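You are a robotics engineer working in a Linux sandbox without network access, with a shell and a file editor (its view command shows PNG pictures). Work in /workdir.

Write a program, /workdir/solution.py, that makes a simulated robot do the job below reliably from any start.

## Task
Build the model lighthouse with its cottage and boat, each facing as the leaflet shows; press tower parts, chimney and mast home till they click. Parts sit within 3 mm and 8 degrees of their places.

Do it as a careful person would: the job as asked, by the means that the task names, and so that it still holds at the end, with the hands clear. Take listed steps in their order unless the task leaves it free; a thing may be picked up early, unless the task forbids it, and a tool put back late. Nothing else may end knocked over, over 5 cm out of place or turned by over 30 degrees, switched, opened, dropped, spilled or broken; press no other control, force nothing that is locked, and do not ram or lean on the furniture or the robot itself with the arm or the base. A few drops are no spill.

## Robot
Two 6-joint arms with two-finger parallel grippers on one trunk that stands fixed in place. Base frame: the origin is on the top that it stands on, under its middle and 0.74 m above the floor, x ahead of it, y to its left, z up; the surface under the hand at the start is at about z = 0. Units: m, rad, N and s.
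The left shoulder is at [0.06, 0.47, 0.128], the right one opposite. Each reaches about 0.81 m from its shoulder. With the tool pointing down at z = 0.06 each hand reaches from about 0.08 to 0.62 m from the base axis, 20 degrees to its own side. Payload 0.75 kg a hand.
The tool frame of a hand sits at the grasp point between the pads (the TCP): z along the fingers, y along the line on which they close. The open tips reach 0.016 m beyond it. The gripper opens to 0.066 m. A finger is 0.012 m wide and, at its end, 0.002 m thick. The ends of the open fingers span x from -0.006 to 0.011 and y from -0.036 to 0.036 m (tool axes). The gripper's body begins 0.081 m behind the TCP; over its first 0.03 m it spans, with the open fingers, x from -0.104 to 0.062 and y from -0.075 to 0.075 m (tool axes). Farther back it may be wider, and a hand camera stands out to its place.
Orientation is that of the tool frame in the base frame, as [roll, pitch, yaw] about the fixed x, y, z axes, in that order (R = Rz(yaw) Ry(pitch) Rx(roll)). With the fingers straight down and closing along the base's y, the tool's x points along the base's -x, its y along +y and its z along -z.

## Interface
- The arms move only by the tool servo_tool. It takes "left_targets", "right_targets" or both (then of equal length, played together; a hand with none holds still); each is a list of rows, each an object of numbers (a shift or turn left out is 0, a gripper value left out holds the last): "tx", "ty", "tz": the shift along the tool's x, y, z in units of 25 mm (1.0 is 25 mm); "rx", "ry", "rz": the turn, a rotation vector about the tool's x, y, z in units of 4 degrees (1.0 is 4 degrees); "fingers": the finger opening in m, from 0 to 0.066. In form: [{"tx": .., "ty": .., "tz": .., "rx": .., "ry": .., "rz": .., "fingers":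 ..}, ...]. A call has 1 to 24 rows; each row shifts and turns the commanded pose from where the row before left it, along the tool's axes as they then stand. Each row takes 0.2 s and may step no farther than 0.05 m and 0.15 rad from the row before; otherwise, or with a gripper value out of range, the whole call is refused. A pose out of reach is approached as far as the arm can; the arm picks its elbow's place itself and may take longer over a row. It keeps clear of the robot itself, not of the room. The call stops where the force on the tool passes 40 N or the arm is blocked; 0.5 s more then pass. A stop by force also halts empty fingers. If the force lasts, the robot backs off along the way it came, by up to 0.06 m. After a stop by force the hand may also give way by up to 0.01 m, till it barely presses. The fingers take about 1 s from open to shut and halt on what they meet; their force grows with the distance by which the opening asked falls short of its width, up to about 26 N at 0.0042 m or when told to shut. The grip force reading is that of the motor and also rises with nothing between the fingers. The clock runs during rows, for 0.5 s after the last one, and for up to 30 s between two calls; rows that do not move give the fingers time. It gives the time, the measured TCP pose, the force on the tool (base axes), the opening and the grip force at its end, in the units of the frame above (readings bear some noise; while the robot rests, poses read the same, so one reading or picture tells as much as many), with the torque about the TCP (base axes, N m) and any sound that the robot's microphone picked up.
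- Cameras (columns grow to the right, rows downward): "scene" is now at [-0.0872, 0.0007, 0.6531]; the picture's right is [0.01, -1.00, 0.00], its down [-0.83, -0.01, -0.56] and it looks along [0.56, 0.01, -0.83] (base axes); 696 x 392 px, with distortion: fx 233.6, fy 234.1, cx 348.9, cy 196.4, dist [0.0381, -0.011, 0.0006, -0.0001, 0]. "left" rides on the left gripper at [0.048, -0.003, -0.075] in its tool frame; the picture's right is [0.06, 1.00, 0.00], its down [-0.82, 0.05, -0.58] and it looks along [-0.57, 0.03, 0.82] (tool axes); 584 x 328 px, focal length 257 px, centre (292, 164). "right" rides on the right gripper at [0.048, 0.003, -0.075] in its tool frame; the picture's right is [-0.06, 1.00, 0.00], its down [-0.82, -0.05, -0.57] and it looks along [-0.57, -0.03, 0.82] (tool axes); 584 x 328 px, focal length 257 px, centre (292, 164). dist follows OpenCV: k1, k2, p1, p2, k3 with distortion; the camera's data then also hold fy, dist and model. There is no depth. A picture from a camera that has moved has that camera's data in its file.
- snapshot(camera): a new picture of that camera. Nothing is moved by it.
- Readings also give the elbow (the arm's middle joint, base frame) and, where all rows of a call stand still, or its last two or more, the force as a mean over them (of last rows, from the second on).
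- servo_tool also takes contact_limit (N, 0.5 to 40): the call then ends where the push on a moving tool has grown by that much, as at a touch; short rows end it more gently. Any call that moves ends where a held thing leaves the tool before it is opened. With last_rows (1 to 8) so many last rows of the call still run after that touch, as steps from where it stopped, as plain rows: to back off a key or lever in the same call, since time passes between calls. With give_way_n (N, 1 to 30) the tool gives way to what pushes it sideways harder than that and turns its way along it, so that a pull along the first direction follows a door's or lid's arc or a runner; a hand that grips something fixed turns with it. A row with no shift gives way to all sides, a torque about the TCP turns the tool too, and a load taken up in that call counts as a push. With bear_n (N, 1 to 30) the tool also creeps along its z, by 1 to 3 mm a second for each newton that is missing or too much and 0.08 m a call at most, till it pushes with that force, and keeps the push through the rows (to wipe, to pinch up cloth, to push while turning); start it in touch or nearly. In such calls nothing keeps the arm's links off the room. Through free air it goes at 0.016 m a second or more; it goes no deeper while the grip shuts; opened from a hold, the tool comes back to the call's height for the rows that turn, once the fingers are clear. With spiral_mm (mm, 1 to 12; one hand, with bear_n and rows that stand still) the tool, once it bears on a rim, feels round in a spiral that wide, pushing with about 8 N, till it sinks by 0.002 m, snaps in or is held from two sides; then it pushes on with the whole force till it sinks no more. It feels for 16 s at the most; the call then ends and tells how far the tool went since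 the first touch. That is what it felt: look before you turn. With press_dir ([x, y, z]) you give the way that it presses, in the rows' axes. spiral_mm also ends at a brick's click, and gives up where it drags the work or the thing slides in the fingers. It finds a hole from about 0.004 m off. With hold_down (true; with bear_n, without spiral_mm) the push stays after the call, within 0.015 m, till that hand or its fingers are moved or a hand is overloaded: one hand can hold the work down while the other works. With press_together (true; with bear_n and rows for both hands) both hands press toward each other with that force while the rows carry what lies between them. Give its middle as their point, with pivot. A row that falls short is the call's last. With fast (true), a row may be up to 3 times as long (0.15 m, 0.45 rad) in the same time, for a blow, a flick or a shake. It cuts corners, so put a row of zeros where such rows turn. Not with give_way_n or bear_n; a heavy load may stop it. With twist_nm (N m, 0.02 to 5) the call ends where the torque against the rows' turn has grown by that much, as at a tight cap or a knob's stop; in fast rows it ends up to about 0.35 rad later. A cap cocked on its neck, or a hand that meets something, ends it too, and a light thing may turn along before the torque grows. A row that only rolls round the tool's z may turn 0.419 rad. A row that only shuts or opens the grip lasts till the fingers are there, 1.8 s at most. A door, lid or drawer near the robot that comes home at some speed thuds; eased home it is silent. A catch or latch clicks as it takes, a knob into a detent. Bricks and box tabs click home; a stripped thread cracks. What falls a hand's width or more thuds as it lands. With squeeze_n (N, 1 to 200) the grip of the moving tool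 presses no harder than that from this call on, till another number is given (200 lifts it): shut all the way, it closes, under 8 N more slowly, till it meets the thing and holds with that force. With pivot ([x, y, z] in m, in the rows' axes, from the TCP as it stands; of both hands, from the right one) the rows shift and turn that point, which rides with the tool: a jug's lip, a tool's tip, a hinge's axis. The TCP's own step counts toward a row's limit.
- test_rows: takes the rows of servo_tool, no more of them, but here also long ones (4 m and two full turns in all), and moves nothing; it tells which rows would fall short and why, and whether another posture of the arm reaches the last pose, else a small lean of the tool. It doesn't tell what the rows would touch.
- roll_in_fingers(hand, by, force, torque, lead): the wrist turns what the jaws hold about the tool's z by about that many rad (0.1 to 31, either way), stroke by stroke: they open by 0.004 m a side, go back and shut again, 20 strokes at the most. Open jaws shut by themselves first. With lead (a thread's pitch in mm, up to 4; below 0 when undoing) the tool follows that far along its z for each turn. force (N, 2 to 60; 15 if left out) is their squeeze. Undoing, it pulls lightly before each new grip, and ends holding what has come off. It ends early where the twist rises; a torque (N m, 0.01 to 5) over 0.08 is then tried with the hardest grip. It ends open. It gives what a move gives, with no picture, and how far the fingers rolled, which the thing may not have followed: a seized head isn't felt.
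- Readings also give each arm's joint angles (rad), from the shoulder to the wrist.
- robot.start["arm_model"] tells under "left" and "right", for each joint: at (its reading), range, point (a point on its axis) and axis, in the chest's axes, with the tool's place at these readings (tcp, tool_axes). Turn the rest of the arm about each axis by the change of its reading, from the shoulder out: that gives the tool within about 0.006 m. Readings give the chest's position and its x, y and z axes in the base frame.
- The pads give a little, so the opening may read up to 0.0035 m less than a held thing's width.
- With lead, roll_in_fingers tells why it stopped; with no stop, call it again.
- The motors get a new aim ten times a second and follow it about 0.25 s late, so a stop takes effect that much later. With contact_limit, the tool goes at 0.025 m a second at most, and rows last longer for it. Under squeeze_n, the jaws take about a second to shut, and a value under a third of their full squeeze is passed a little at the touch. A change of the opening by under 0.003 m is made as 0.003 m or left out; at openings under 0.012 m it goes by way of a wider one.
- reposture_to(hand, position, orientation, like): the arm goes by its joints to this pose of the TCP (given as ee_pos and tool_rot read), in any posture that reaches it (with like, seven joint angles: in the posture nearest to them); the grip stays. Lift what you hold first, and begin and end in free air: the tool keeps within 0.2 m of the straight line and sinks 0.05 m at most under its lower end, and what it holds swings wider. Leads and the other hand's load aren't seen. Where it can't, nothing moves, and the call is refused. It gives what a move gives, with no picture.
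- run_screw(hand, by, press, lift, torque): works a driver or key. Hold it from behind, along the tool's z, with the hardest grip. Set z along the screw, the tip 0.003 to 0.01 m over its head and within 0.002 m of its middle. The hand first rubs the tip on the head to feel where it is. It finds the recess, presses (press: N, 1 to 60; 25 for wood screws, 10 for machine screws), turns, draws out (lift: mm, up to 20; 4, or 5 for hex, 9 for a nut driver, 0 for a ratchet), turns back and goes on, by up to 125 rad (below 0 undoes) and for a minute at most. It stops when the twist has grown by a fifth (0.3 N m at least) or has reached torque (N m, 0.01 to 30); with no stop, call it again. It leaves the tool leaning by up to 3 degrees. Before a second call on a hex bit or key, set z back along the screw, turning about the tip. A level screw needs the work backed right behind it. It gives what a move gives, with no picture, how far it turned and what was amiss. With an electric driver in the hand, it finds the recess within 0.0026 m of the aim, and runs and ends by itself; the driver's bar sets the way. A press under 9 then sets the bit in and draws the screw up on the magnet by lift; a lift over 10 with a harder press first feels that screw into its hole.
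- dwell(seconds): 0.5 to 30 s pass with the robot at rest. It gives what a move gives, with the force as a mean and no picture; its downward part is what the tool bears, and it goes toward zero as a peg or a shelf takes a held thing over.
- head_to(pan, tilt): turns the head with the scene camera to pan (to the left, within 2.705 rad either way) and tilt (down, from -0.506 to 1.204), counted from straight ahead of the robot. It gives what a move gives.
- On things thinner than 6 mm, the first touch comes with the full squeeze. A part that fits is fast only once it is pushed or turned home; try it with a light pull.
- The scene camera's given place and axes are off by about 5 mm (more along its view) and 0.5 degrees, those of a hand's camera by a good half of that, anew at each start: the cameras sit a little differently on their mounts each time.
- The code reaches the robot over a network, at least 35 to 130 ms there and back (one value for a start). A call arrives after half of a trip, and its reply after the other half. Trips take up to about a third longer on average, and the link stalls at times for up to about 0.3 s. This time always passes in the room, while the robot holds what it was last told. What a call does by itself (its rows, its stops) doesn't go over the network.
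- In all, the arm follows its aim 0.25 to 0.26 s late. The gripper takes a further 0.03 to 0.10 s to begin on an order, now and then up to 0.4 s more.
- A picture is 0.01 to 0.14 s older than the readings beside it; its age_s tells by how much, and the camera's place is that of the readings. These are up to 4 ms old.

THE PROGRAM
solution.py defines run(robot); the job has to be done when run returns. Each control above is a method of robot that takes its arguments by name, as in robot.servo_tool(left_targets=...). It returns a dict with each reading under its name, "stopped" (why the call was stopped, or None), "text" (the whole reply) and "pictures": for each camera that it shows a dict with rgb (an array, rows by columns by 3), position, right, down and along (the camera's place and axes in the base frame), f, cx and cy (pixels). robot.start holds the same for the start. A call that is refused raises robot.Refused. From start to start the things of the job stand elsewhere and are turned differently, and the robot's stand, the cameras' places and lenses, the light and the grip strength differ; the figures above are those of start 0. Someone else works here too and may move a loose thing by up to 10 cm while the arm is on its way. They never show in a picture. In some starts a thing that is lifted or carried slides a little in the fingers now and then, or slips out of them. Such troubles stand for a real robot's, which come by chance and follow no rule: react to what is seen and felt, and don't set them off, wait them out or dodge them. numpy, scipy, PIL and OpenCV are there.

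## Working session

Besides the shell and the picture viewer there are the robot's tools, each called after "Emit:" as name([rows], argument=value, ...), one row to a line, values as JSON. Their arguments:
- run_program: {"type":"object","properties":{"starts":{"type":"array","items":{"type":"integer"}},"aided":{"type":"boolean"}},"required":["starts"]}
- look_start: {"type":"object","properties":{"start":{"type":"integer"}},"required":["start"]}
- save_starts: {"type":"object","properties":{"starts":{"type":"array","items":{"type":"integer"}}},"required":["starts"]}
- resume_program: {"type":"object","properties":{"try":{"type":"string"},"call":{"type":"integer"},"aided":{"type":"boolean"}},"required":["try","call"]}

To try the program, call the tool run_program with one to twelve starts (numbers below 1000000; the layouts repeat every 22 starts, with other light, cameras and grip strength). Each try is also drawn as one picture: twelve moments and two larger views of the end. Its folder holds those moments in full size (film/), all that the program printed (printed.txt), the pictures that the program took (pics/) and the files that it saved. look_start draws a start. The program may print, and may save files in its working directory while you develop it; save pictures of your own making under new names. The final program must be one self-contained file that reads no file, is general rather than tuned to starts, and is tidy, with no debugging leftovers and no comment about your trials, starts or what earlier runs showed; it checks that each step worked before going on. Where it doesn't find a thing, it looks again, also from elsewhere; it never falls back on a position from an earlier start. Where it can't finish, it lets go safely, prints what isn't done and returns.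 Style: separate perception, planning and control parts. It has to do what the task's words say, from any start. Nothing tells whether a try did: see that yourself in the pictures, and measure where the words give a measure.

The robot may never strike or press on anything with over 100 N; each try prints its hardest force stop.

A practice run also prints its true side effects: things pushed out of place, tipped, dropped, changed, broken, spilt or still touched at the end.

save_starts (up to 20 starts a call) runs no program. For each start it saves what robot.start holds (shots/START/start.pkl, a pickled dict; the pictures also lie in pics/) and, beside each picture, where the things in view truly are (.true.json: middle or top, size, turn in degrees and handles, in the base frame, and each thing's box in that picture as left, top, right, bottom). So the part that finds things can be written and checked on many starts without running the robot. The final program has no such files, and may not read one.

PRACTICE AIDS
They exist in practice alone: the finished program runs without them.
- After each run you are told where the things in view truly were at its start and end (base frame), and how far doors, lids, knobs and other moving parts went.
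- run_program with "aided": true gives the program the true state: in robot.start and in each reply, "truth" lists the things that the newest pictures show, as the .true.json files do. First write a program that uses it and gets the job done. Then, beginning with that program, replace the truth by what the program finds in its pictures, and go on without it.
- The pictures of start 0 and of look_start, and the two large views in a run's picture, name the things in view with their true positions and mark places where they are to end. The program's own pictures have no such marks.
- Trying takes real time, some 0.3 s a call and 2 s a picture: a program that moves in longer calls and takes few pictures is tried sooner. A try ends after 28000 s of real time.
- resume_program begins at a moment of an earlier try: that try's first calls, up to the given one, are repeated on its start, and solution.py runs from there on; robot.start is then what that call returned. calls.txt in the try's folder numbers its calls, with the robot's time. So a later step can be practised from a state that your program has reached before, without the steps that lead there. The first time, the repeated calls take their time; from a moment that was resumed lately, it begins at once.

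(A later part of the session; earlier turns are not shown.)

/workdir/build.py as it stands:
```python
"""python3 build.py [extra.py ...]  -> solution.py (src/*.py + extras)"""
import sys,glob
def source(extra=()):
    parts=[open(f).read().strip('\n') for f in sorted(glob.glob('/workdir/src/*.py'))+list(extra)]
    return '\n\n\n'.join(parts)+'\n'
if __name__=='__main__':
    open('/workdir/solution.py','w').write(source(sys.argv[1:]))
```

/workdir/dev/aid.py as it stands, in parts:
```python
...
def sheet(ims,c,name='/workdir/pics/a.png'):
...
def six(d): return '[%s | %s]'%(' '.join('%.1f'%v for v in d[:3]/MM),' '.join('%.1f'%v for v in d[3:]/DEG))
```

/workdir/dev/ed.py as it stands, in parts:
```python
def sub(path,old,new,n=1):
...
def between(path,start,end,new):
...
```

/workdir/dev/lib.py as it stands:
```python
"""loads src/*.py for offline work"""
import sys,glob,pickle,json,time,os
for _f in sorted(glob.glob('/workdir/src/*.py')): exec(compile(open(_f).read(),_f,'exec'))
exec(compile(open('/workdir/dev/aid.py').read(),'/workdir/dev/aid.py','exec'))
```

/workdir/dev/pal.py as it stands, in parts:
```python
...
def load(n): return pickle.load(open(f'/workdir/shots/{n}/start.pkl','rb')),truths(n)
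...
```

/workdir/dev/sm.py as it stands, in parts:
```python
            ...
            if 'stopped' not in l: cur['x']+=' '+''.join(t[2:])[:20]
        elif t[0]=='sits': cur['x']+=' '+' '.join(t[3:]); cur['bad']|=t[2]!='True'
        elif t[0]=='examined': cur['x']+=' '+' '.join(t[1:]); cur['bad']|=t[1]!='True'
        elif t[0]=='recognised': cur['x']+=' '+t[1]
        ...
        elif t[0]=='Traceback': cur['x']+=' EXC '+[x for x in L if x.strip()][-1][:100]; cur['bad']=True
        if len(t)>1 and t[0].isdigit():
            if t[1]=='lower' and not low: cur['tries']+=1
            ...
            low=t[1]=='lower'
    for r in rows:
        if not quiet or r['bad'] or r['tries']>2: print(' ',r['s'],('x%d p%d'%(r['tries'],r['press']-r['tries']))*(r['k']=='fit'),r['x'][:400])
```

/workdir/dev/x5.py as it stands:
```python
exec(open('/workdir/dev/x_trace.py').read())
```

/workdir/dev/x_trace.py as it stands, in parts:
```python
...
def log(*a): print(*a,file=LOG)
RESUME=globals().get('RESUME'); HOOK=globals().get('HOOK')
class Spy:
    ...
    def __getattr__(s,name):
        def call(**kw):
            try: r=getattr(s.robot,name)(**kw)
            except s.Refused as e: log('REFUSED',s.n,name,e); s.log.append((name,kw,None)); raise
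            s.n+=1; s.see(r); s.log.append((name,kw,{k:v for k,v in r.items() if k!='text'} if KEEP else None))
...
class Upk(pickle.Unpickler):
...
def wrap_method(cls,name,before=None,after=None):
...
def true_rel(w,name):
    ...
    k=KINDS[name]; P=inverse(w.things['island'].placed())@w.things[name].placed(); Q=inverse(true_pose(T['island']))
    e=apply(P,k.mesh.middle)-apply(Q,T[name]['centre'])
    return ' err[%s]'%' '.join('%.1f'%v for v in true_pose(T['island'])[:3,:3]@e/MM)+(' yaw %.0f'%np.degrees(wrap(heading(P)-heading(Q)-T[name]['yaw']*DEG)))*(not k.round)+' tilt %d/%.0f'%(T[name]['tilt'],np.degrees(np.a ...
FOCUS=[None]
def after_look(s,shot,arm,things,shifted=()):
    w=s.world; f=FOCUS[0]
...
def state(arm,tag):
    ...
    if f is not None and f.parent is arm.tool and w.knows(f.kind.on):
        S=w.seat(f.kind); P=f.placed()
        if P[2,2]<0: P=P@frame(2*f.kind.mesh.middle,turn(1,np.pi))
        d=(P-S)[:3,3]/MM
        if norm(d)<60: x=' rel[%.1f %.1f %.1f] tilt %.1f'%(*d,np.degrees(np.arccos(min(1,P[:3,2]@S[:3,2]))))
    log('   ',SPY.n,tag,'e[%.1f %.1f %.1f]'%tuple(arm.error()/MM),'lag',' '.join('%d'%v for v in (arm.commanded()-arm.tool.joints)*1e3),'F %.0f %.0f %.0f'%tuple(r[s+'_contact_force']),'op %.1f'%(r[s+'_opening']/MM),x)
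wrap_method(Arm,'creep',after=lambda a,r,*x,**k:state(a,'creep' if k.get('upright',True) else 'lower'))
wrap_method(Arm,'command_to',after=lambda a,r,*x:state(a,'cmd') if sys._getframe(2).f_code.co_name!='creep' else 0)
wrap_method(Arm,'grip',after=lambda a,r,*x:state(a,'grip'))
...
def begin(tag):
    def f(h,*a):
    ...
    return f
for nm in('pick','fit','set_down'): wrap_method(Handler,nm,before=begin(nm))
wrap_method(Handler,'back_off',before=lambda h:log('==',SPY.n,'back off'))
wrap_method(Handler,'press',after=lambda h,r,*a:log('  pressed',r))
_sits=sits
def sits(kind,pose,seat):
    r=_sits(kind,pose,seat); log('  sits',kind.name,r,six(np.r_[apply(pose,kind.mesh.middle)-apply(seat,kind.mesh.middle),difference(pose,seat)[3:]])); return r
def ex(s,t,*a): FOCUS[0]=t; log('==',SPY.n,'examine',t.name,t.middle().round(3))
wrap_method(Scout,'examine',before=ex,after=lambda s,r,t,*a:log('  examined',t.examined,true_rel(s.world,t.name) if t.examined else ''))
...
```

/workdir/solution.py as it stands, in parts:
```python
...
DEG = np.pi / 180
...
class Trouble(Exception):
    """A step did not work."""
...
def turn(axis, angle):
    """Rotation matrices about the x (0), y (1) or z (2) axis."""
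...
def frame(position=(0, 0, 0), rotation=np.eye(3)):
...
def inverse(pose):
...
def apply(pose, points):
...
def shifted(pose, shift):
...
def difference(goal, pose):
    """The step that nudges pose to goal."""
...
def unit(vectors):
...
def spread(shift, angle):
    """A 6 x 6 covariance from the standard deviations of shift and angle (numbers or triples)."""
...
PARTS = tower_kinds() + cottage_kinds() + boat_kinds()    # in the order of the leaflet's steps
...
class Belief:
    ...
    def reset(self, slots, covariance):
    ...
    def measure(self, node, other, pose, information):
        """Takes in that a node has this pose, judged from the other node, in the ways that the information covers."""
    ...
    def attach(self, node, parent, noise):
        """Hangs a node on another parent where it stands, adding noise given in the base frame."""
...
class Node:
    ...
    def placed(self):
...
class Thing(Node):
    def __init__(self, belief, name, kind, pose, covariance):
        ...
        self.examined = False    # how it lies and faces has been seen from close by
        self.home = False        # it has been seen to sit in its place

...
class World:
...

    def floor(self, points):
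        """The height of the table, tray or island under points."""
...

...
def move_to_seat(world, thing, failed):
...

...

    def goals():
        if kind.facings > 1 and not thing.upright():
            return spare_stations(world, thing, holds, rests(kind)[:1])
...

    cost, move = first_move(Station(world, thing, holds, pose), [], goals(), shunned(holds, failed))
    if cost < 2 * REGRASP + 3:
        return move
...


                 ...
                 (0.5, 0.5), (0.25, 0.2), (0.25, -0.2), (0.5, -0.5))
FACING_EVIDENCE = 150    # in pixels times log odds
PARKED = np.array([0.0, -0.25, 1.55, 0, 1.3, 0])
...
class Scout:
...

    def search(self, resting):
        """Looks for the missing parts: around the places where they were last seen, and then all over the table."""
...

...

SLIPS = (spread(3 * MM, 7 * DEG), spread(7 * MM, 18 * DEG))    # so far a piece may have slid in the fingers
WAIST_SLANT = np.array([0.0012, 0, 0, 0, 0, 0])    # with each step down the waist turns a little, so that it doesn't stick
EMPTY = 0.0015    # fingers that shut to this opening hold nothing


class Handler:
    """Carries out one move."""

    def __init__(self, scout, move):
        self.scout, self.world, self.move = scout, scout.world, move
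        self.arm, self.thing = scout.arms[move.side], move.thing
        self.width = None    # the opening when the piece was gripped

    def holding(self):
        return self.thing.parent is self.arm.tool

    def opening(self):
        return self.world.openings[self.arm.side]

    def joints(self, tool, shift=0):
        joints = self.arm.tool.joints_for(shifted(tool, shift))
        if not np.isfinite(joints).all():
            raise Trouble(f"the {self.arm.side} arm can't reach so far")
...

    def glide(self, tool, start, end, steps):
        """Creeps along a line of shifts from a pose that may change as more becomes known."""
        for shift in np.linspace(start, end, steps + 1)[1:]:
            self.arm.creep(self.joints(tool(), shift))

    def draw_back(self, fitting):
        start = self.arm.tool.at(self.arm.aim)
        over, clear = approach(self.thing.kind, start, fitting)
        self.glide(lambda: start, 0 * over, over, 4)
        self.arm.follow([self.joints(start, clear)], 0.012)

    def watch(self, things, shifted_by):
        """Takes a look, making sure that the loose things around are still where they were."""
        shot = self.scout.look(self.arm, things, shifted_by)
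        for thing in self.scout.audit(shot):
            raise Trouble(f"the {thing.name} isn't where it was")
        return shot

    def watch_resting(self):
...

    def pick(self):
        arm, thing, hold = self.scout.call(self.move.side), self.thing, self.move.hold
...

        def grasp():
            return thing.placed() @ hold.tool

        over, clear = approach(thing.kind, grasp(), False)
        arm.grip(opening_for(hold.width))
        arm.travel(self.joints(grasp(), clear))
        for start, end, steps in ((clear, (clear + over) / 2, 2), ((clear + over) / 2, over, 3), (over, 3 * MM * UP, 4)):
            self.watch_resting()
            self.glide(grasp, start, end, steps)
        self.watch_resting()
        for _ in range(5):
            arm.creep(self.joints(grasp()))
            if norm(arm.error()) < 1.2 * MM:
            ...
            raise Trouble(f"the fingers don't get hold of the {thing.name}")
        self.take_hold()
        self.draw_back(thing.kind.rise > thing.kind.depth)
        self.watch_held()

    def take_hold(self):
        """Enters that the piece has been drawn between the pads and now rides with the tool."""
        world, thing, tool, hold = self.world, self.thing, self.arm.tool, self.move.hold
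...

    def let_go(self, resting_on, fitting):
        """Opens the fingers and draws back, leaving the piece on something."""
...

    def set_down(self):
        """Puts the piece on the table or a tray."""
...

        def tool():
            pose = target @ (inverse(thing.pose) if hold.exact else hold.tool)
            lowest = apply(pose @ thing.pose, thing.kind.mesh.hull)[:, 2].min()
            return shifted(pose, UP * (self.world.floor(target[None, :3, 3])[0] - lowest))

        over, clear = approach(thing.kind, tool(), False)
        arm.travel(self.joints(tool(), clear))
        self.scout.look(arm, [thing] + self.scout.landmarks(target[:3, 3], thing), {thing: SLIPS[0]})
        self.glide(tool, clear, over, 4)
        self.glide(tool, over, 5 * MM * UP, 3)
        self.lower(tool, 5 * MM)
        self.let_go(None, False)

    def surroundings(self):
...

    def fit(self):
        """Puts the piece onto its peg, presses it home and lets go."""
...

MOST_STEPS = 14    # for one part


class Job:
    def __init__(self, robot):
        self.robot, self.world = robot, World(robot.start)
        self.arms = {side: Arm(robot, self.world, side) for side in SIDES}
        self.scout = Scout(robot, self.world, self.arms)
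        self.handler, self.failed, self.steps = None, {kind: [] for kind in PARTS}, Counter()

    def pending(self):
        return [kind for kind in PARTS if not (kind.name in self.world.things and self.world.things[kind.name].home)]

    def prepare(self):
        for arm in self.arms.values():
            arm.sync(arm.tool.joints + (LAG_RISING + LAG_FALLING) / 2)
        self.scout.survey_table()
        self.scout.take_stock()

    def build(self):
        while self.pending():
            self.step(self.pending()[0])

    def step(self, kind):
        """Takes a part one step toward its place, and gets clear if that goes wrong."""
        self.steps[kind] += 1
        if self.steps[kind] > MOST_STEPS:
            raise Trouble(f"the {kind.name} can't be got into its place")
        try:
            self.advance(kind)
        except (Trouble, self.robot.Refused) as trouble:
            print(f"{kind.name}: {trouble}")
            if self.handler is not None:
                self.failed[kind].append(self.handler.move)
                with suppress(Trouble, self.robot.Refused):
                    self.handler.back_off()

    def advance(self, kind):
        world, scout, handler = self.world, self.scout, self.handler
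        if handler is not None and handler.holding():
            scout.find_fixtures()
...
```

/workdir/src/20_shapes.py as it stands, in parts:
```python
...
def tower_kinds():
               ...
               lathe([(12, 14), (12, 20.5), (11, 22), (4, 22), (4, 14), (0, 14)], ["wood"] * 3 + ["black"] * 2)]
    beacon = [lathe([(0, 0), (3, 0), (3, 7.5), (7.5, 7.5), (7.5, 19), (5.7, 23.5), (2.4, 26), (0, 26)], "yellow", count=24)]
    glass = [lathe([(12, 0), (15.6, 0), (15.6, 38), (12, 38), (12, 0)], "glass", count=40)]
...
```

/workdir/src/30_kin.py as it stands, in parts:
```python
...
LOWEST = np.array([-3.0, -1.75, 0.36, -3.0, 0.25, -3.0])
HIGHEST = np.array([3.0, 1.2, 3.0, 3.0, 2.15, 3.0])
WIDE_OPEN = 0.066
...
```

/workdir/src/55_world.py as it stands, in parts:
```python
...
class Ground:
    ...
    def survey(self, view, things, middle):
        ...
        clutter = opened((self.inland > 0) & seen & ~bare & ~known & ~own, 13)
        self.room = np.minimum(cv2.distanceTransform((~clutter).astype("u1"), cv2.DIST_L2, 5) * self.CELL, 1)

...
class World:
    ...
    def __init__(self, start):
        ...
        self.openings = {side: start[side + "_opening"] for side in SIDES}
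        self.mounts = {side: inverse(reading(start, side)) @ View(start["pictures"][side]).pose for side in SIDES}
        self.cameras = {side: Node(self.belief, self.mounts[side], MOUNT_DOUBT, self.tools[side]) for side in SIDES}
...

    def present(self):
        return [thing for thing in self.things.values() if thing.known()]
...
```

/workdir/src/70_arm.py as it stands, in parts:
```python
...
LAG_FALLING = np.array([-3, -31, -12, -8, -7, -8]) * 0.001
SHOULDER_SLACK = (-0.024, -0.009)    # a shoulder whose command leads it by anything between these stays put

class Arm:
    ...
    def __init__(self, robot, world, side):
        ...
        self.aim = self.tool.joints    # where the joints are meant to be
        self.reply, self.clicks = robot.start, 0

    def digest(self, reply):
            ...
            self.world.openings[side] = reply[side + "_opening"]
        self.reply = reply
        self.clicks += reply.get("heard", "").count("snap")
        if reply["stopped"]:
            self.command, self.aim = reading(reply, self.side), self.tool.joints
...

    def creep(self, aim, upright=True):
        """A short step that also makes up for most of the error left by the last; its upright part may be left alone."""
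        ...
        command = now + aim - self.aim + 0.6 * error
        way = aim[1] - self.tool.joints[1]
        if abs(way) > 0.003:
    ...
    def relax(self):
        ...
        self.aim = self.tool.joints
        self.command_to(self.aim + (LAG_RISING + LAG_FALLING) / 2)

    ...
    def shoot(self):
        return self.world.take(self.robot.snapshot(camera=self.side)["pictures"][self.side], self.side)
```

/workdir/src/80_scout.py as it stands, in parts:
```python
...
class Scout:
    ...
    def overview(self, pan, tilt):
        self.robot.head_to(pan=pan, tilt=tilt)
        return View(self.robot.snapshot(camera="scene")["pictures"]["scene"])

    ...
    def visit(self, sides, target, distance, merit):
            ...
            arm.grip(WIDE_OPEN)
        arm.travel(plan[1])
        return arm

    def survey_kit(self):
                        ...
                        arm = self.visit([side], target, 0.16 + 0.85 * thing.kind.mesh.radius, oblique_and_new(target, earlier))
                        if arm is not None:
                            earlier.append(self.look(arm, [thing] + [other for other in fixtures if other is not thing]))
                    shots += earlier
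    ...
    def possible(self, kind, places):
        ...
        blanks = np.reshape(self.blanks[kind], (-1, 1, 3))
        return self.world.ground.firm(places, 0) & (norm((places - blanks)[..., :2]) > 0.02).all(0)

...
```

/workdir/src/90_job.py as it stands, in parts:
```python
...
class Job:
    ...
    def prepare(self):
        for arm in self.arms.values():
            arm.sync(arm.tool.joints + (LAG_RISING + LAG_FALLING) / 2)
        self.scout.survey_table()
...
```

View /workdir/pics/a.png

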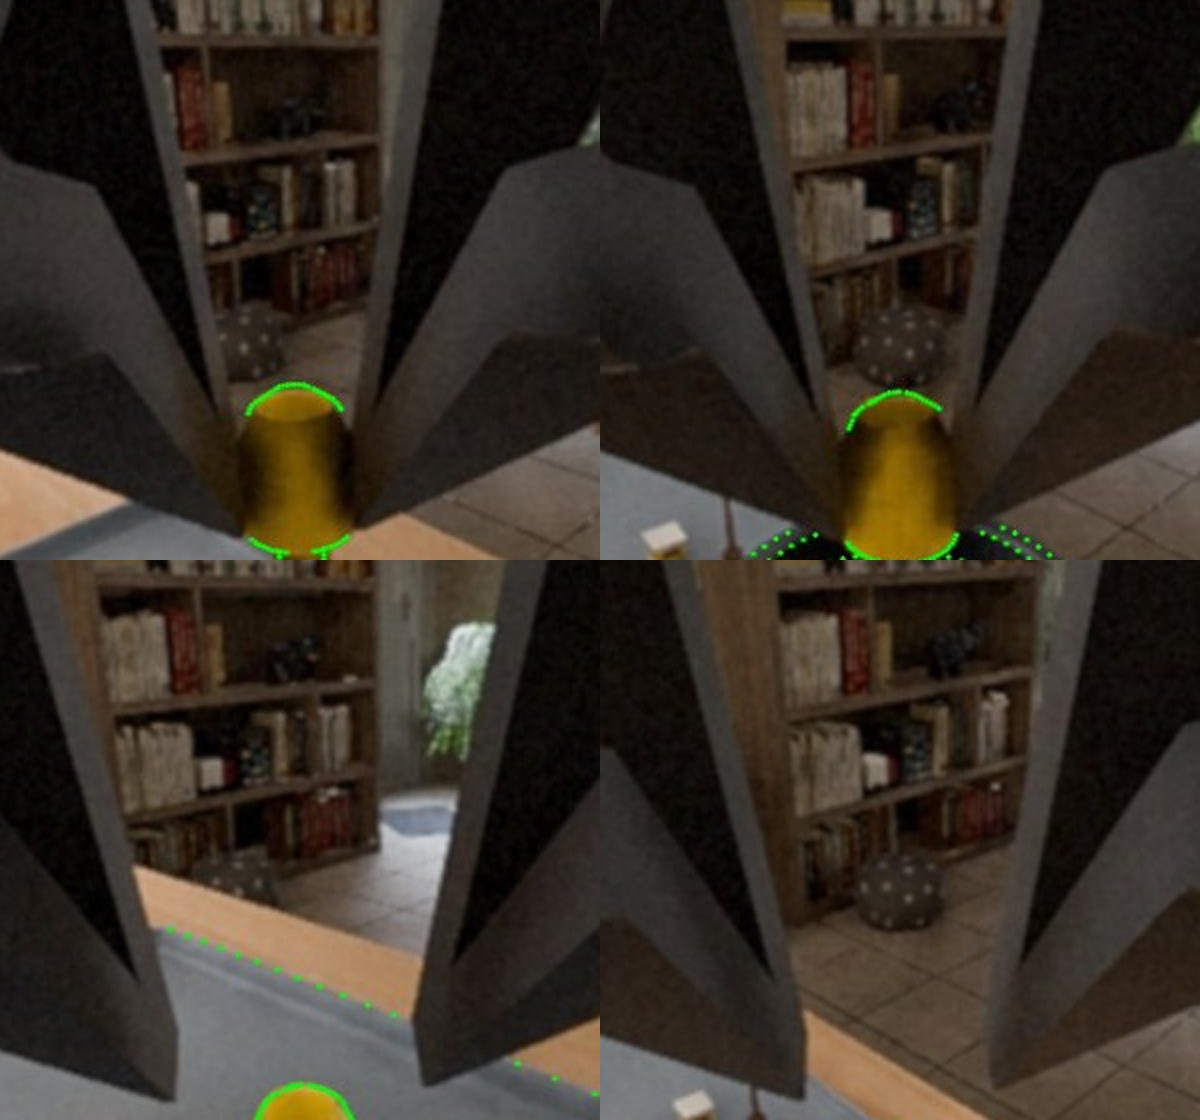

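```bash
cd /workdir && cat > dev/t31.py <<'E'
"""zoom on a thing in logged snapshots: run n:x,y,w,h ..."""
exec(open('/workdir/dev/lib.py').read())
start,L=pickle.load(open(f'runs/{sys.argv[1]}/log.pkl','rb')); L=[l for l in L if l[2] is not None]; ims=[]
for a in sys.argv[2:]:
    n,c=a.split(':'); x,y,w,h=map(int,c.split(',')); im=list(L[int(n)-1][2]['pictures'].values())[0]['rgb'][::-1,::-1,::-1][y:y+h,x:x+w]
    ims.append(cv2.resize((255*(im/255)**.65).astype('u1'),None,fx=480/h,fy=480/h,interpolation=cv2.INTER_CUBIC))
sheet(ims,4)
E
python3 dev/t31.py 023_start0 567:255,155,70,100 579:255,155,70,100 652:255,228,70,100 550:255,200,70,100
```

```text
(no output)
```

View /workdir/pics/a.png

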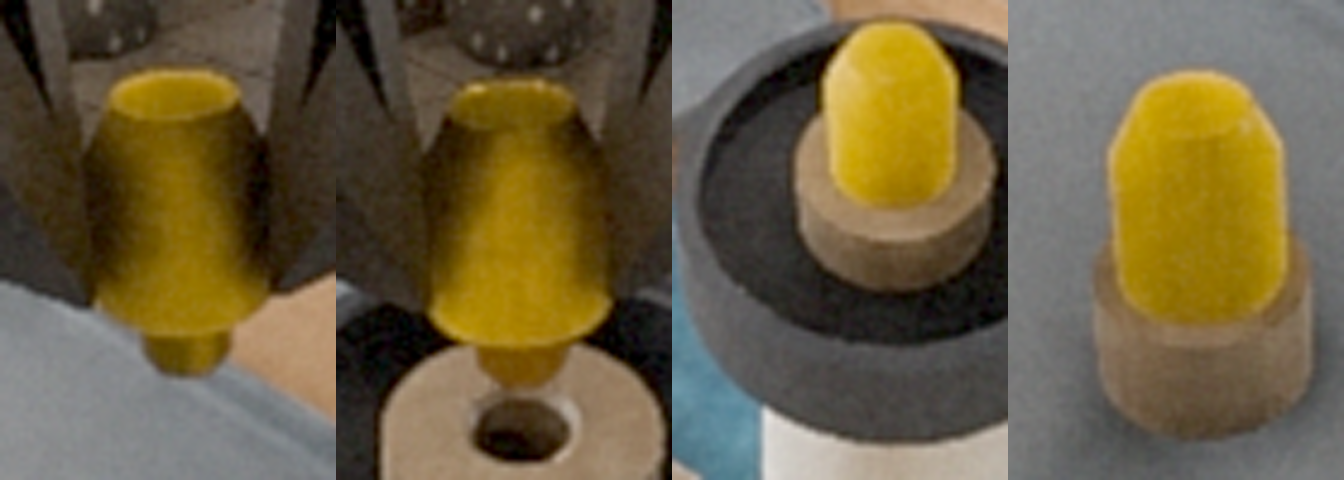

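```bash
cd /workdir && grep -h -B3 "^  !!.*stopped" runs/023_start*/log.txt | grep -v "^--" | cut -c1-210 | grep -A3 -B3 "blocked\|force" | head -24; python3 - <<'E'
exec(open('/workdir/dev/lib.py').read())
for run in ('023_start0','023_start1','023_start2'):
    start,L=pickle.load(open(f'runs/{run}/log.pkl','rb')); L=[l for l in L if l[2] is not None]; k=0
    for i,(n,kw,r) in enumerate(L):
        if r.get('stopped') and 'held thing' not in r['stopped'] and k<2:
            k+=1; s='left' if 'left_targets' in kw or kw.get('hand')=='left' else 'right'
            print(run,i+1,n,r['stopped'][:260],r[s+'_ee_pos'],r[s+'_joint angles'],r[s+'_elbow'])
E
```

```text
  look 1204 l  
  identified beacon 0.26
== 1204 examine beacon [0.177 0.488 0.007]
  !! 1206 stopped (left hand): the arm was blocked (hand on the robot's body); the commanded pose is now the measured one 
TROUBLE 1206 stopped (left hand): the arm was blocked (hand on the robot's body); the commanded pose is now the measured one
== 1206 examine beacon [0.177 0.488 0.007]
  !! 1208 stopped (left hand): the arm was blocked (hand on the robot's body); the commanded pose is now the measured one 
TROUBLE 1208 stopped (left hand): the arm was blocked (hand on the robot's body); the commanded pose is now the measured one
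== 1208 examine beacon [0.177 0.488 0.007]
  !! 1210 stopped (left hand): the arm was blocked (hand on the robot's body); the commanded pose is now the measured one 
TROUBLE 1210 stopped (left hand): the arm was blocked (hand on the robot's body); the commanded pose is now the measured one
== 1210 examine beacon [0.177 0.488 0.007]
  !! 1212 stopped (left hand): the arm was blocked (hand on the robot's body); the commanded pose is now the measured one 
  look 1263 l islan 0.90 ft 0.92 boat 0.72 
  identified beacon 0.37
== 1263 examine beacon [0.169 0.374 0.008]
  !! 1265 stopped (left hand): the arm was blocked (hand on the robot's body); the commanded pose is now the measured one 
    1304 travel e[-375.6 -336.8 -46.4] lag 0 0 0 0 0 0 F -1 0 -6 op 66.0 
  look 1305 r ft 0.63 beaco 0.64 
  identified 
  !! 1306 stopped in row 10 (right hand): the force on the tool passed its limit at 53 N (the readings are from after the stop); the commanded pose is now the m 
023_start0 1206 reposture_to stopped (left hand): the arm was blocked (hand on the robot's body); the commanded pose is now the measured one [0.204, 0.5307, 0.0891] [-0.686, -0.49, 0.0, 2.541, 0.236, 1.239, -2.246] [-0.0091, 0.4141, 0.4211]
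023_start0 1208 reposture_to stopped (left hand): the arm was blocked (hand on the robot's body); the commanded pose is now the measured one [0.2036, 0.5293, 0.092] [-0.689, -0.531, 0.0, 2.555, 0.244, 1.232, -2.26] [-0.017, 0.4059, 0.417]
023_start1 1306 servo_tool stopped in row 10 (right hand): the force on the tool passed its limit at 53 N (the readings are from after the stop); the commanded pose is now the measured one [0.212, -0.875, 0.0214] [-1.339, 0.597, 0.0, 1.45, 0.283, 1.396, -2.244] [0.11, -0.6819, 0.3429]
```

```bash
cd /workdir && cp -r src /tmp/src_before_peck && PYTHONPATH=dev python3 - <<'E'
from ed import *
# shapes
sub('20',"[(0, 0), (3, 0), (3, 7.5), (7.5, 7.5), (7.5, 19), (5.7, 23.5), (2.4, 26), (0, 26)]","[(0, 0), (2.7, 0), (3.7, 1.5), (3.7, 7.5), (7.5, 7.5), (7.5, 21), (4.7, 26), (0, 26)]")
sub('30',"HIGHEST = np.array([3.0, 1.2, 3.0, 3.0, 2.15, 3.0])","HIGHEST = np.array([3.0, 1.2, 2.55, 3.0, 2.15, 3.0])")
# world
sub('55',"""        self.room = np.minimum(cv2.distanceTransform((~clutter).astype("u1")""","""        clutter |= np.abs(places[..., 1]) > WORKSPACE[1, 1] + 0.12
        self.room = np.minimum(cv2.distanceTransform((~clutter).astype("u1")""")
sub('55',"""        self.mounts = {side:""","""        self.clicks = 0    # the joints that have been heard to snap home, less those that have popped out again
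        self.mounts = {side:""")
sub('55',"""    def present(self):""","""    def hear(self, reply):
        sounds = reply.get("heard") or ""
        self.clicks += sounds.count("snap") - sounds.count("pop")
        return reply

    def unclicked(self):
        \"\"\"How many of the parts that are in their places still have to click.\"\"\"
        return sum(thing.home and thing.kind.clicks for thing in self.things.values()) - self.clicks

    def present(self):""")
sub('60',"""        if arm is not None:
            self.add(arm_solids""","""        for shoulder in SHOULDER.values():
            self.add([drum(110, 0, 90, shoulder[:2] / MM)])
        if arm is not None:
            self.add(arm_solids""")
# arm
sub('70',"self.reply, self.clicks = robot.start, 0","self.reply = robot.start")
sub('70',"""        self.reply = reply
        self.clicks += reply.get("heard", "").count("snap")
""","""        self.reply = self.world.hear(reply)
""")
between('70',"    def creep(self","        way = aim[1]",'''    def creep(self, aim):
        """A short step that also makes up for most of the error left by the last."""
        command = self.commanded() + aim - self.aim + 0.6 * (self.aim - self.tool.joints)
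''')
sub('70',"self.command_to(self.aim + (LAG_RISING + LAG_FALLING) / 2)","self.command_to(self.aim + LAG_RESTING)")
sub('70',"SHOULDER_SLACK =","LAG_RESTING = (LAG_RISING + LAG_FALLING) / 2\nSHOULDER_SLACK =")
sub('70',"""self.world.take(self.robot.snapshot(camera=self.side)["pictures"][self.side], self.side)
""","""self.world.take(self.world.hear(self.robot.snapshot(camera=self.side))["pictures"][self.side], self.side)


class Stroke:
    \"\"\"Lowers and lifts the tool by the shoulder, whose lag tells the force, while the waist and the wrist steer it sideways.\"\"\"

    STEERING = [0, 1, 3, 4]
    BREAKAWAY = 0.006    # beyond the lag at which the shoulder comes to rest

    def __init__(self, arm):
        self.arm, self.stay = arm, arm.commanded()

    def matrix(self):
        return jacobian(self.arm.side, self.arm.tool.joints)[:3]

    def landing(self, point, height):
        \"\"\"Where the shoulder takes a point of the tool when it lowers it to a height.\"\"\"
        way = self.matrix()[:, 1]
        return (point + way * (height - point[2]) / way[2])[:2]

    def steer(self, shift):
        self.stay[self.STEERING] += np.linalg.pinv(self.matrix()[:, self.STEERING]) @ shift

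    def send(self, lag, brace=0):
        command = self.stay + brace
        command[1] = self.arm.tool.joints[1] + lag
        self.arm.aim = self.arm.tool.joints
        self.arm.command_to(command)

    def push(self, force):
        \"\"\"Sinks by a little, or pushes with this force. Friction holds the other joints against the first newtons.\"\"\"
        per_newton = yielding(self.arm.side, self.arm.tool.joints, -UP)
        self.send(LAG_RISING[1] + self.BREAKAWAY + force * per_newton[1], max(force - 3, 0) * per_newton)

    def lift(self, effort):
        self.send(LAG_FALLING[1] - effort * self.BREAKAWAY)
""")
sub('80',"""        self.robot.head_to(pan=pan, tilt=tilt)
        return View(self.robot.snapshot(camera="scene")["pictures"]["scene"])""","""        self.world.hear(self.robot.head_to(pan=pan, tilt=tilt))
        return View(self.world.hear(self.robot.snapshot(camera="scene"))["pictures"]["scene"])""")
sub('80',"""        return self.world.ground.firm(places, 0) & (""","""        reach = np.min([norm((places - SHOULDER[side])[:, :2]) for side in SIDES], 0)
        return self.world.ground.firm(places, 0) & (reach > 0.22) & (""")
sub('80',"""        arm.travel(plan[1])
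        return arm
""","""        with suppress(Trouble):
            arm.travel(plan[1])
            return arm
        return None
""")
sub('90',"arm.sync(arm.tool.joints + (LAG_RISING + LAG_FALLING) / 2)","arm.sync(arm.tool.joints + LAG_RESTING)")
E
grep -n "def plan_onward" -A3 src/64_holds.py | head -5
```

```text
262:def plan_onward(world, move, seat):
263-    """The rest of a move, with the piece just as the fingers now have it: to its seat if wanted and possible, else to the ground."""
264-    thing, side = move.thing, move.side
265-    hold = Hold(inverse(thing.pose), move.hold.contact, move.hold.width, True, 0)
```

```bash
cd /workdir && PYTHONPATH=dev python3 - <<'E'
from ed import *
sub('55','''    def floor(self, points):''','''    def own_seat(self, thing):
        """Of the poses in which a piece sits in its place, the one nearest to how it is turned now."""
        kind = thing.kind
        seats = self.seat(kind) @ frame(rotation=turn(2, np.arange(0, 360, 1 if kind.round else 360 / kind.fold) * DEG))
        if kind.reversible:
            seats = np.r_[seats, seats @ frame(2 * kind.mesh.middle, turn(1, np.pi))]
        return seats[(seats[:, :3, :3] * thing.placed()[:3, :3]).sum((1, 2)).argmax()]

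    def misfit(self, thing):
        """How far the lower end of a piece is from its place, and how far the piece is tilted and turned."""
        place, seat = self.seat(thing.kind)[:3, 3], self.own_seat(thing)
        return np.r_[apply(thing.placed() @ inverse(seat), place) - place, difference(thing.placed(), seat)[3:]]

    def sits(self, thing, height=2.6 * MM):
        """Whether a piece is on its peg, no more than so high over its place."""
        miss = self.misfit(thing)
        return norm(miss[:2]) < 2.8 * MM and miss[2] < height and norm(miss[3:5]) < 6 * DEG and abs(miss[5]) < 7.5 * DEG

    def on_peg(self, thing):
        return self.sits(thing, (thing.kind.depth - 2) * MM)

    def reseat(self, thing, height, covariance):
        """Supposes a piece to be at a height over its place."""
        support = self.things[thing.kind.on]
        thing.pose, thing.parent = inverse(support.placed()) @ shifted(self.own_seat(thing), UP * height), support
        thing.lost = False
        self.belief.reset(thing.slots, covariance)

    def floor(self, points):''')
sub('50','''        self.home = False ''','''        self.suspect = False     # it was left at its place, but not as it should be
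        self.home = False ''')
sub('64',"    if cost < 2 * REGRASP + 3:","    if cost < 2 * REGRASP + 3 or world.on_peg(thing):")
sub('64',"if kind.facings > 1 and not thing.upright():","if kind.facings > 1 and not thing.upright() and not world.on_peg(thing):")
between('85',"SLIPS =","    def holding(self)",'''SLIPS = (spread(3 * MM, 7 * DEG), spread(7 * MM, 18 * DEG))    # so far a piece may have slid in the fingers
EMPTY = 0.0015    # fingers that shut to this opening hold nothing
TOUCH, PRESS = 9, 33    # the greatest forces for trying a piece on its peg and for pressing it home


def untried(misses):
    """Where a peg most likely is, from where it is thought to be, after it has been missed at these places."""
    places = np.mgrid[-4:4.1:0.25, -4:4.1:0.25].reshape(2, -1).T * MM
    nearness = np.exp(-(norm(places - np.reshape(misses, (-1, 1, 2))) / (1.3 * MM)) ** 2)
    return places[(np.log(1 - 0.7 * nearness).sum(0) - 0.5 * (norm(places) / (1.5 * MM)) ** 2).argmax()]


class Handler:
    """Carries out one move."""

    def __init__(self, scout, move):
        self.scout, self.world, self.move = scout, scout.world, move
        self.arm, self.thing = scout.arms[move.side], move.thing
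        self.width = None     # the opening when the piece was gripped
        self.close = False    # the fingers are down among the things

''')
between('85',"    def glide(self","    def watch(self",'''    def glide(self, tool, start, end, steps):
        """Creeps along a line of shifts from a pose that may change as more becomes known."""
        self.close = True
        for shift in np.linspace(start, end, steps + 1)[1:]:
            self.arm.creep(self.joints(tool(), shift))

    def draw_back(self, fitting):
        arm = self.arm
        start = arm.tool.at(arm.aim)
        over, clear = approach(self.thing.kind, start, fitting)
        if np.isfinite([arm.tool.joints_for(shifted(start, shift)) for shift in (over, clear)]).all():
            self.glide(lambda: start, 0 * over, over, 4)
            arm.follow([self.joints(start, clear)], 0.012)
        else:
            arm.follow([arm.aim - (0, 0.08, 0, 0, 0, 0)], 0.008)
        self.close = False

''')
sub('85',"    def pick(self):","    def grasp(self):")
sub('85',"""        def grasp():
            return thing.placed() @ hold.tool

        over, clear = approach(thing.kind, grasp(), False)""","""        def tool():
            return thing.placed() @ hold.tool

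        over, clear = approach(thing.kind, tool(), False)""")
sub('85',"self.joints(grasp(), clear)","self.joints(tool(), clear)")
sub('85',"self.glide(grasp, start","self.glide(tool, start")
sub('85',"self.joints(grasp())","self.joints(tool())")
sub('85',"""        self.take_hold()
        self.draw_back(thing.kind.rise > thing.kind.depth)
        self.watch_held()
""","""        self.take_hold()

    def lift(self):
        self.draw_back(self.thing.kind.rise > self.thing.kind.depth)
        self.watch_held()
""")
between('85',"    def let_go(self","    def set_down(self",'''    def let_go(self, fitting):
        """Opens the fingers and draws back, leaving the piece in its seat or on the ground."""
        arm, thing = self.arm, self.thing
        arm.relax()
        if fitting:
            self.world.reseat(thing, 0, spread(0.8 * MM, 1.5 * DEG))
        else:
            self.world.belief.attach(thing, None, spread(0.5 * MM, DEG))
        thing.suspect = fitting
        arm.grip(opening_for(self.move.hold.width, fitting))
        self.draw_back(fitting)

    def back_off(self):
        """Gets clear after trouble. A piece that is no longer between the fingers is lost."""
        arm, thing = self.arm, self.thing
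        arm.relax()
        if self.holding():
            arm.grip(0)
            if self.opening() < EMPTY:
                self.world.belief.attach(thing, None, spread(MM, DEG))
                thing.lost, thing.suspect = True, self.move.final and norm(self.world.misfit(thing)[:2]) < 0.03
        elif self.close:
            arm.grip(max(opening_for(self.move.hold.width), self.opening()))
        if self.close:
            self.draw_back(True)

    def lower(self, stroke, point, aim, done):
        """Lowers a point of the piece onto an aim, and on till done or till it stands firmly on something."""
        force = 0
        for _ in range(20):
            before = point()
            if done() or force > TOUCH:
                break
            if before[2] > aim[2] + 0.7 * MM and force <= 3:
                stroke.steer(0.5 * np.r_[aim[:2] - stroke.landing(before, aim[2]), 0])
            stroke.push(force)
            force = force + 3 if point()[2] > before[2] - 0.7 * MM else max(force - 3, 0)

''')
sub('85',"""        self.glide(tool, over, 5 * MM * UP, 3)
        self.lower(tool, 5 * MM)
        self.let_go(None, False)
""","""        self.glide(tool, over, 6 * MM * UP, 3)

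        def point():
            return (arm.tool.placed() - tool())[:3, 3]

        self.lower(Stroke(arm), point, np.zeros(3), lambda: point()[2] < -8 * MM)
        self.let_go(False)
""")
between('85',"    def fit(self)",None,'''    def miss(self):
        return self.world.misfit(self.thing)[:3]

    def fit(self):
        """Takes the piece over its peg and tries it on, looking again after a few tries; then finishes it."""
        thing, world, kind, misses = self.thing, self.world, self.thing.kind, []
        seat = inverse(world.seat(kind)) @ self.move.target

        def tool():
            return world.seat(kind) @ seat @ inverse(thing.pose)

        over, clear = approach(kind, tool(), True)
        hover = UP * (kind.depth + 6) * MM
        self.arm.travel(self.joints(tool(), clear))
        self.watch_fit()
        self.glide(tool, clear, over, 4)
        for _ in range(4):
            self.watch_fit()
            self.glide(tool, over, hover, int(norm(over - hover) / (4 * MM)) + 1)
            self.watch_fit()
            if self.try_on(misses):
                return self.finish()
            self.arm.relax()
            self.glide(tool, hover, over, 2)
        raise Trouble(f"the {thing.name} doesn't go onto its peg")

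    def try_on(self, misses):
        """Lowers the piece a few times, each time where its peg most likely is. Tells whether it has gone on."""
        stroke, depth, clicks = Stroke(self.arm), self.thing.kind.depth * MM, self.world.clicks

        def entered():
            return self.world.clicks > clicks or self.miss()[2] < depth - 3.3 * MM

        for _ in range(3):
            self.lower(stroke, self.miss, np.r_[untried(misses), depth], entered)
            if entered():
                return True
            misses.append(self.miss()[:2])
            stroke.steer(0.7 * np.r_[untried(misses) - misses[-1], 0])
            for effort in (1, 1, 2, 2, 3):
                if self.miss()[2] < depth + 2 * MM:
                    stroke.lift(effort)
        return False

    def finish(self):
        """Presses the piece home, lets go and looks whether it sits."""
        world, thing, kind = self.world, self.thing, self.thing.kind
        thing.home = False

        def clicked():
            return kind.clicks and world.unclicked() < 0

        for _ in range(3 if kind.clicks else 1):
            self.press(PRESS if kind.clicks else TOUCH, clicked)
            self.arm.relax()
            if clicked():
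                break
        self.let_go(True)
        island = world.things["island"]
        shot = self.scout.look(self.arm, self.surroundings() + [thing],
                               {thing: SLIPS[0], island: resting_doubt(island.kind, island.placed(), 3 * MM, 1.5 * DEG)})
        if thing in shot.absent or not (clicked() or world.sits(thing)):
            raise Trouble(f"the {thing.name} doesn't sit in its place")
        self.scout.accept(thing)

    def press(self, most, done):
        """Pushes straight down, harder step by step until done, and steers back if the piece is pushed aside."""
        stroke, force = Stroke(self.arm), 3
        stroke.stay = self.arm.tool.joints + LAG_RESTING
        start = last = self.miss()
        with suppress(Trouble):
            for _ in range(24):
                if done() or force > most or self.arm.force() > 36:
                    break
                stroke.push(force)
                now = self.miss()
                aside = (now - start) * (1, 1, 0)
                stroke.steer(UP * (now - last)[2] - 0.7 * unit(aside) * max(norm(aside) - 0.8 * MM, 0))
                force += 3 * (norm(aside) < 2 * MM and now[2] > last[2] - 1.5 * MM)
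                last = now
''')
sub('80',"    def search(self, resting):",'''    def inspect(self, thing):
        """Looks from two sides how a piece stands at its place. It is lost if it isn't there."""
        world, shots, place = self.world, [], self.world.own_seat(thing)[:3, 3]
        thing.lost, thing.suspect, thing.home = True, False, False
        for _ in range(2):
            arm = self.visit(SIDES, place, 0.17, oblique_and_new(place, shots, 60 * DEG))
            if arm is None:
                break
            shots.append(self.look(arm, self.landmarks(place)))
            for height, doubt in STANDINGS if thing.lost else ():
                world.reseat(thing, height * thing.kind.depth * MM, doubt)
                thing.lost = (world.sight(shots[-1], thing) or 0) < GOOD_FIT
                if not thing.lost:
                    break
            else:
                world.sight(shots[-1], thing) if thing.known() else None
        thing.examined = not thing.lost

    def accept(self, thing):
        """Enters that a piece sits in its place."""
        world, support = self.world, self.world.things[thing.kind.on]
        play = (0.15 * DEG, 0.15 * DEG, 1.5 * DEG) if thing.kind.clicks else (0.3 * DEG, 0.3 * DEG, 3 * DEG)
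        world.belief.measure(thing, support, world.own_seat(thing), np.linalg.inv(spread(0.3 * MM, play)))
        thing.home, thing.suspect = True, False

    def search(self, resting):''')
sub('80',"FACING_EVIDENCE =","STANDINGS = ((0.2, spread(1.5 * MM, 3 * DEG)), (1, spread(3 * MM, 7 * DEG)), (1, spread(6 * MM, 18 * DEG)))    # share of the peg's height, doubt\nFACING_EVIDENCE =")
between('90',"MOST_STEPS",None,'''MOST_STEPS = 14    # for one part


class GiveUp(Exception):
    """The job can't be finished."""


class Job:
    def __init__(self, robot):
        self.robot, self.world = robot, World(robot.start)
        self.arms = {side: Arm(robot, self.world, side) for side in SIDES}
        self.scout = Scout(robot, self.world, self.arms)
        self.handler, self.failed, self.steps, self.troubles = None, {kind: [] for kind in PARTS}, Counter(), Counter()

    def pending(self):
        return [kind for kind in PARTS if not (self.world.knows(kind.name) and self.world.things[kind.name].home)]

    def attempt(self, action, *arguments):
        """Tells whether an action worked, and gets clear if it didn't."""
        try:
            action(*arguments)
            return True
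        except (Trouble, self.robot.Refused) as trouble:
            print(trouble)
            self.troubles[str(trouble)] += 1
            if self.handler is not None:
                self.failed[self.handler.thing.kind].append(self.handler.move)
                with suppress(Trouble, self.robot.Refused):
                    self.handler.back_off()
            if "to be found" in str(trouble) and self.troubles[str(trouble)] > 1:
                raise GiveUp(trouble)
            return False

    def prepare(self):
        for arm in self.arms.values():
            arm.sync(arm.tool.joints + LAG_RESTING)
        self.scout.survey_table()
        self.scout.take_stock()

    def build(self):
        while self.pending():
            self.step(self.pending()[0])

    def step(self, kind):
        self.steps[kind] += 1
        if self.steps[kind] > MOST_STEPS:
            raise GiveUp(f"the {kind.name} can't be got into its place")
        self.attempt(self.advance, kind)
        if kind not in self.pending() and kind.clicks and not any(other.on == kind.name for other in PARTS):
            self.secure()

    def advance(self, kind):
        """Takes a part one move toward its place."""
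        world, scout, handler = self.world, self.scout, self.handler
        if handler is not None and handler.holding():
            scout.find_fixtures()
            handler.move = plan_onward(world, handler.move, False)
            return handler.set_down()
        self.handler = None
        scout.find_fixtures()
        if kind.name in world.things and world.things[kind.name].suspect:
            scout.inspect(world.things[kind.name])
        scout.find_missing()
        thing = world.things[kind.name]
        if thing.parent is not None and world.sits(thing) and not (kind.clicks and world.unclicked() >= 0):
            return scout.accept(thing)
        if thing.parent is None and not thing.examined and (kind.facings > 1 or not thing.upright() or self.steps[kind] > 1):
            scout.examine(thing)
            scout.find_missing()
        self.carry(thing)

    def carry(self, thing):
        seated = self.world.on_peg(thing)
        handler = self.handler = Handler(self.scout, plan_move(self.world, thing, self.failed[thing.kind]))
        handler.grasp()
        if seated and handler.thing is thing:
            return handler.finish()
        handler.lift()
        if handler.move.final:
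            handler.move = plan_onward(self.world, handler.move, True)
        handler.fit() if handler.move.final else handler.set_down()

    def secure(self):
        """Presses on the tops of what has been built, the latest first, as long as a joint is undone."""
        world = self.world
        fitted = [world.things[kind.name] for kind in PARTS if kind not in self.pending()]
        tops = [thing for thing in fitted if thing.kind.clicks and not any(other.parent is thing for other in fitted)]
        for thing in 2 * [thing for thing in tops[::-1] if thing.name != "beacon" or thing is fitted[-1]]:
            if world.unclicked() > 0 and thing.home:
                self.handler = None
                self.attempt(self.carry, thing)


def run(robot):
    job = Job(robot)
    job.prepare()
    job.build()
''')
# tracing
T='dev/x_trace.py'
sub(T,"for nm in('pick','fit','set_down'): wrap_method(Handler,nm,before=begin(nm))","for nm in('grasp','fit','set_down'): wrap_method(Handler,nm,before=begin('pick' if nm=='grasp' else nm))")
between(T,"_sits=sits","def ex(s",'''wrap_method(World,'sits',after=lambda w,r,t,*a:0 if a else log('  sits',t.name,r,six(w.misfit(t))))
wrap_method(Scout,'accept',before=lambda s,t:log('  accept',six(s.world.misfit(t)),'owed',s.world.unclicked()+t.kind.clicks))
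def ins(s,t): FOCUS[0]=t; log('==',SPY.n,'inspect',t.name)
wrap_method(Scout,'inspect',before=ins,after=lambda s,r,t:log('  examined',t.examined,six(s.world.misfit(t))))
wrap_method(Stroke,'push',after=lambda s,r,f:state(s.arm,('press%d' if sys._getframe(2).f_code.co_name=='press' else 'lower%d')%f))
wrap_method(Stroke,'lift',after=lambda s,r,f:state(s.arm,'lift'))
''')
sub(T,"f_code.co_name!='creep' else 0","f_code.co_name not in('creep','send') else 0")
sub(T,"""        S=w.seat(f.kind); P=f.placed()
        if P[2,2]<0: P=P@frame(2*f.kind.mesh.middle,turn(1,np.pi))
        d=(P-S)[:3,3]/MM
        if norm(d)<60: x=' rel[%.1f %.1f %.1f] tilt %.1f'%(*d,np.degrees(np.arccos(min(1,P[:3,2]@S[:3,2]))))""","""        m=w.misfit(f); d=m[:3]/MM
        if norm(d)<60: x=' rel[%.1f %.1f %.1f] tilt %.1f'%(*d,norm(m[3:5])/DEG)""")
sub(T,"        def call(**kw):\n","        def call(**kw):\n            if s.n>CAP or time.time()-T0>CAP_S: raise SystemError('dev cap')\n")
sub(T,"RESUME=globals().get('RESUME');","CAP=globals().get('CAP',1700); CAP_S=globals().get('CAP_S',4000); T0=time.time(); RESUME=globals().get('RESUME');")
sub(T,"""    e=apply(P,k.mesh.middle)-apply(Q,T[name]['centre'])
""","""    e=apply(P,k.mesh.middle)-apply(Q,T[name]['centre'])
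    if isinstance(w.things[name].parent,Tool) and k.on!='island' and k.on in T and T[k.on]['n']==SPY.n and w.things[k.on].home:
        e=e-(apply(inverse(w.things['island'].placed()),w.things[k.on].middle())-apply(Q,T[k.on]['centre']))
""")
S='dev/sm.py'
between(S,"        if len(t)>1 and t[0].isdigit():","    for r in rows:","""        elif t[0]=='accept': cur['x']+=' '+' '.join(t[1:]).replace(' owed 0','')
        if len(t)>1 and t[0].isdigit():
            if t[1][:5]=='lower' and not low: cur['tries']+=1
            if t[1][:5]=='press': cur['press']=max(cur['press'],int(t[1][5:]))
            low=t[1][:5]=='lower'
""")
sub(S,"r['press']-r['tries']))*(r['k']=='fit')","r['press']))*(r['k']=='fit' or r['press']>0)")
sub(S,"elif t[0]=='sits': cur['x']+=' '+' '.join(t[3:]); cur['bad']|=t[2]!='True'","elif t[0]=='sits':\n            if t[2]!='True': cur['x']+=' NOSIT'+' '.join(t[3:]); cur['bad']=True")
E
sed -i 's/^exec/CAP=1400; CAP_S=3000\nexec/' dev/x5.py; cat dev/x5.py; python3 build.py dev/x5.py; python3 -c "import ast;ast.parse(open('solution.py').read())"; python3 -m pyflakes solution.py 2>&1 | head
```

```text
CAP=1400; CAP_S=3000
exec(open('/workdir/dev/x_trace.py').read())
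python3.13: No module named pyflakes
Traceback (most recent call last):
  File "<stdin>", line 253, in <module>
  File "/workdir/dev/ed.py", line 6, in between
    s=open(path).read(); assert s.count(start)==1,(start,s.count(start)); a=s.index(start); b=len(s) if end is None else s.index(end,a+1); open(path,'w').write(s[:a]+new+s[b:])
                                ^^^^^^^^^^^^^^^^^
AssertionError: ('MOST_STEPS', 2)
```

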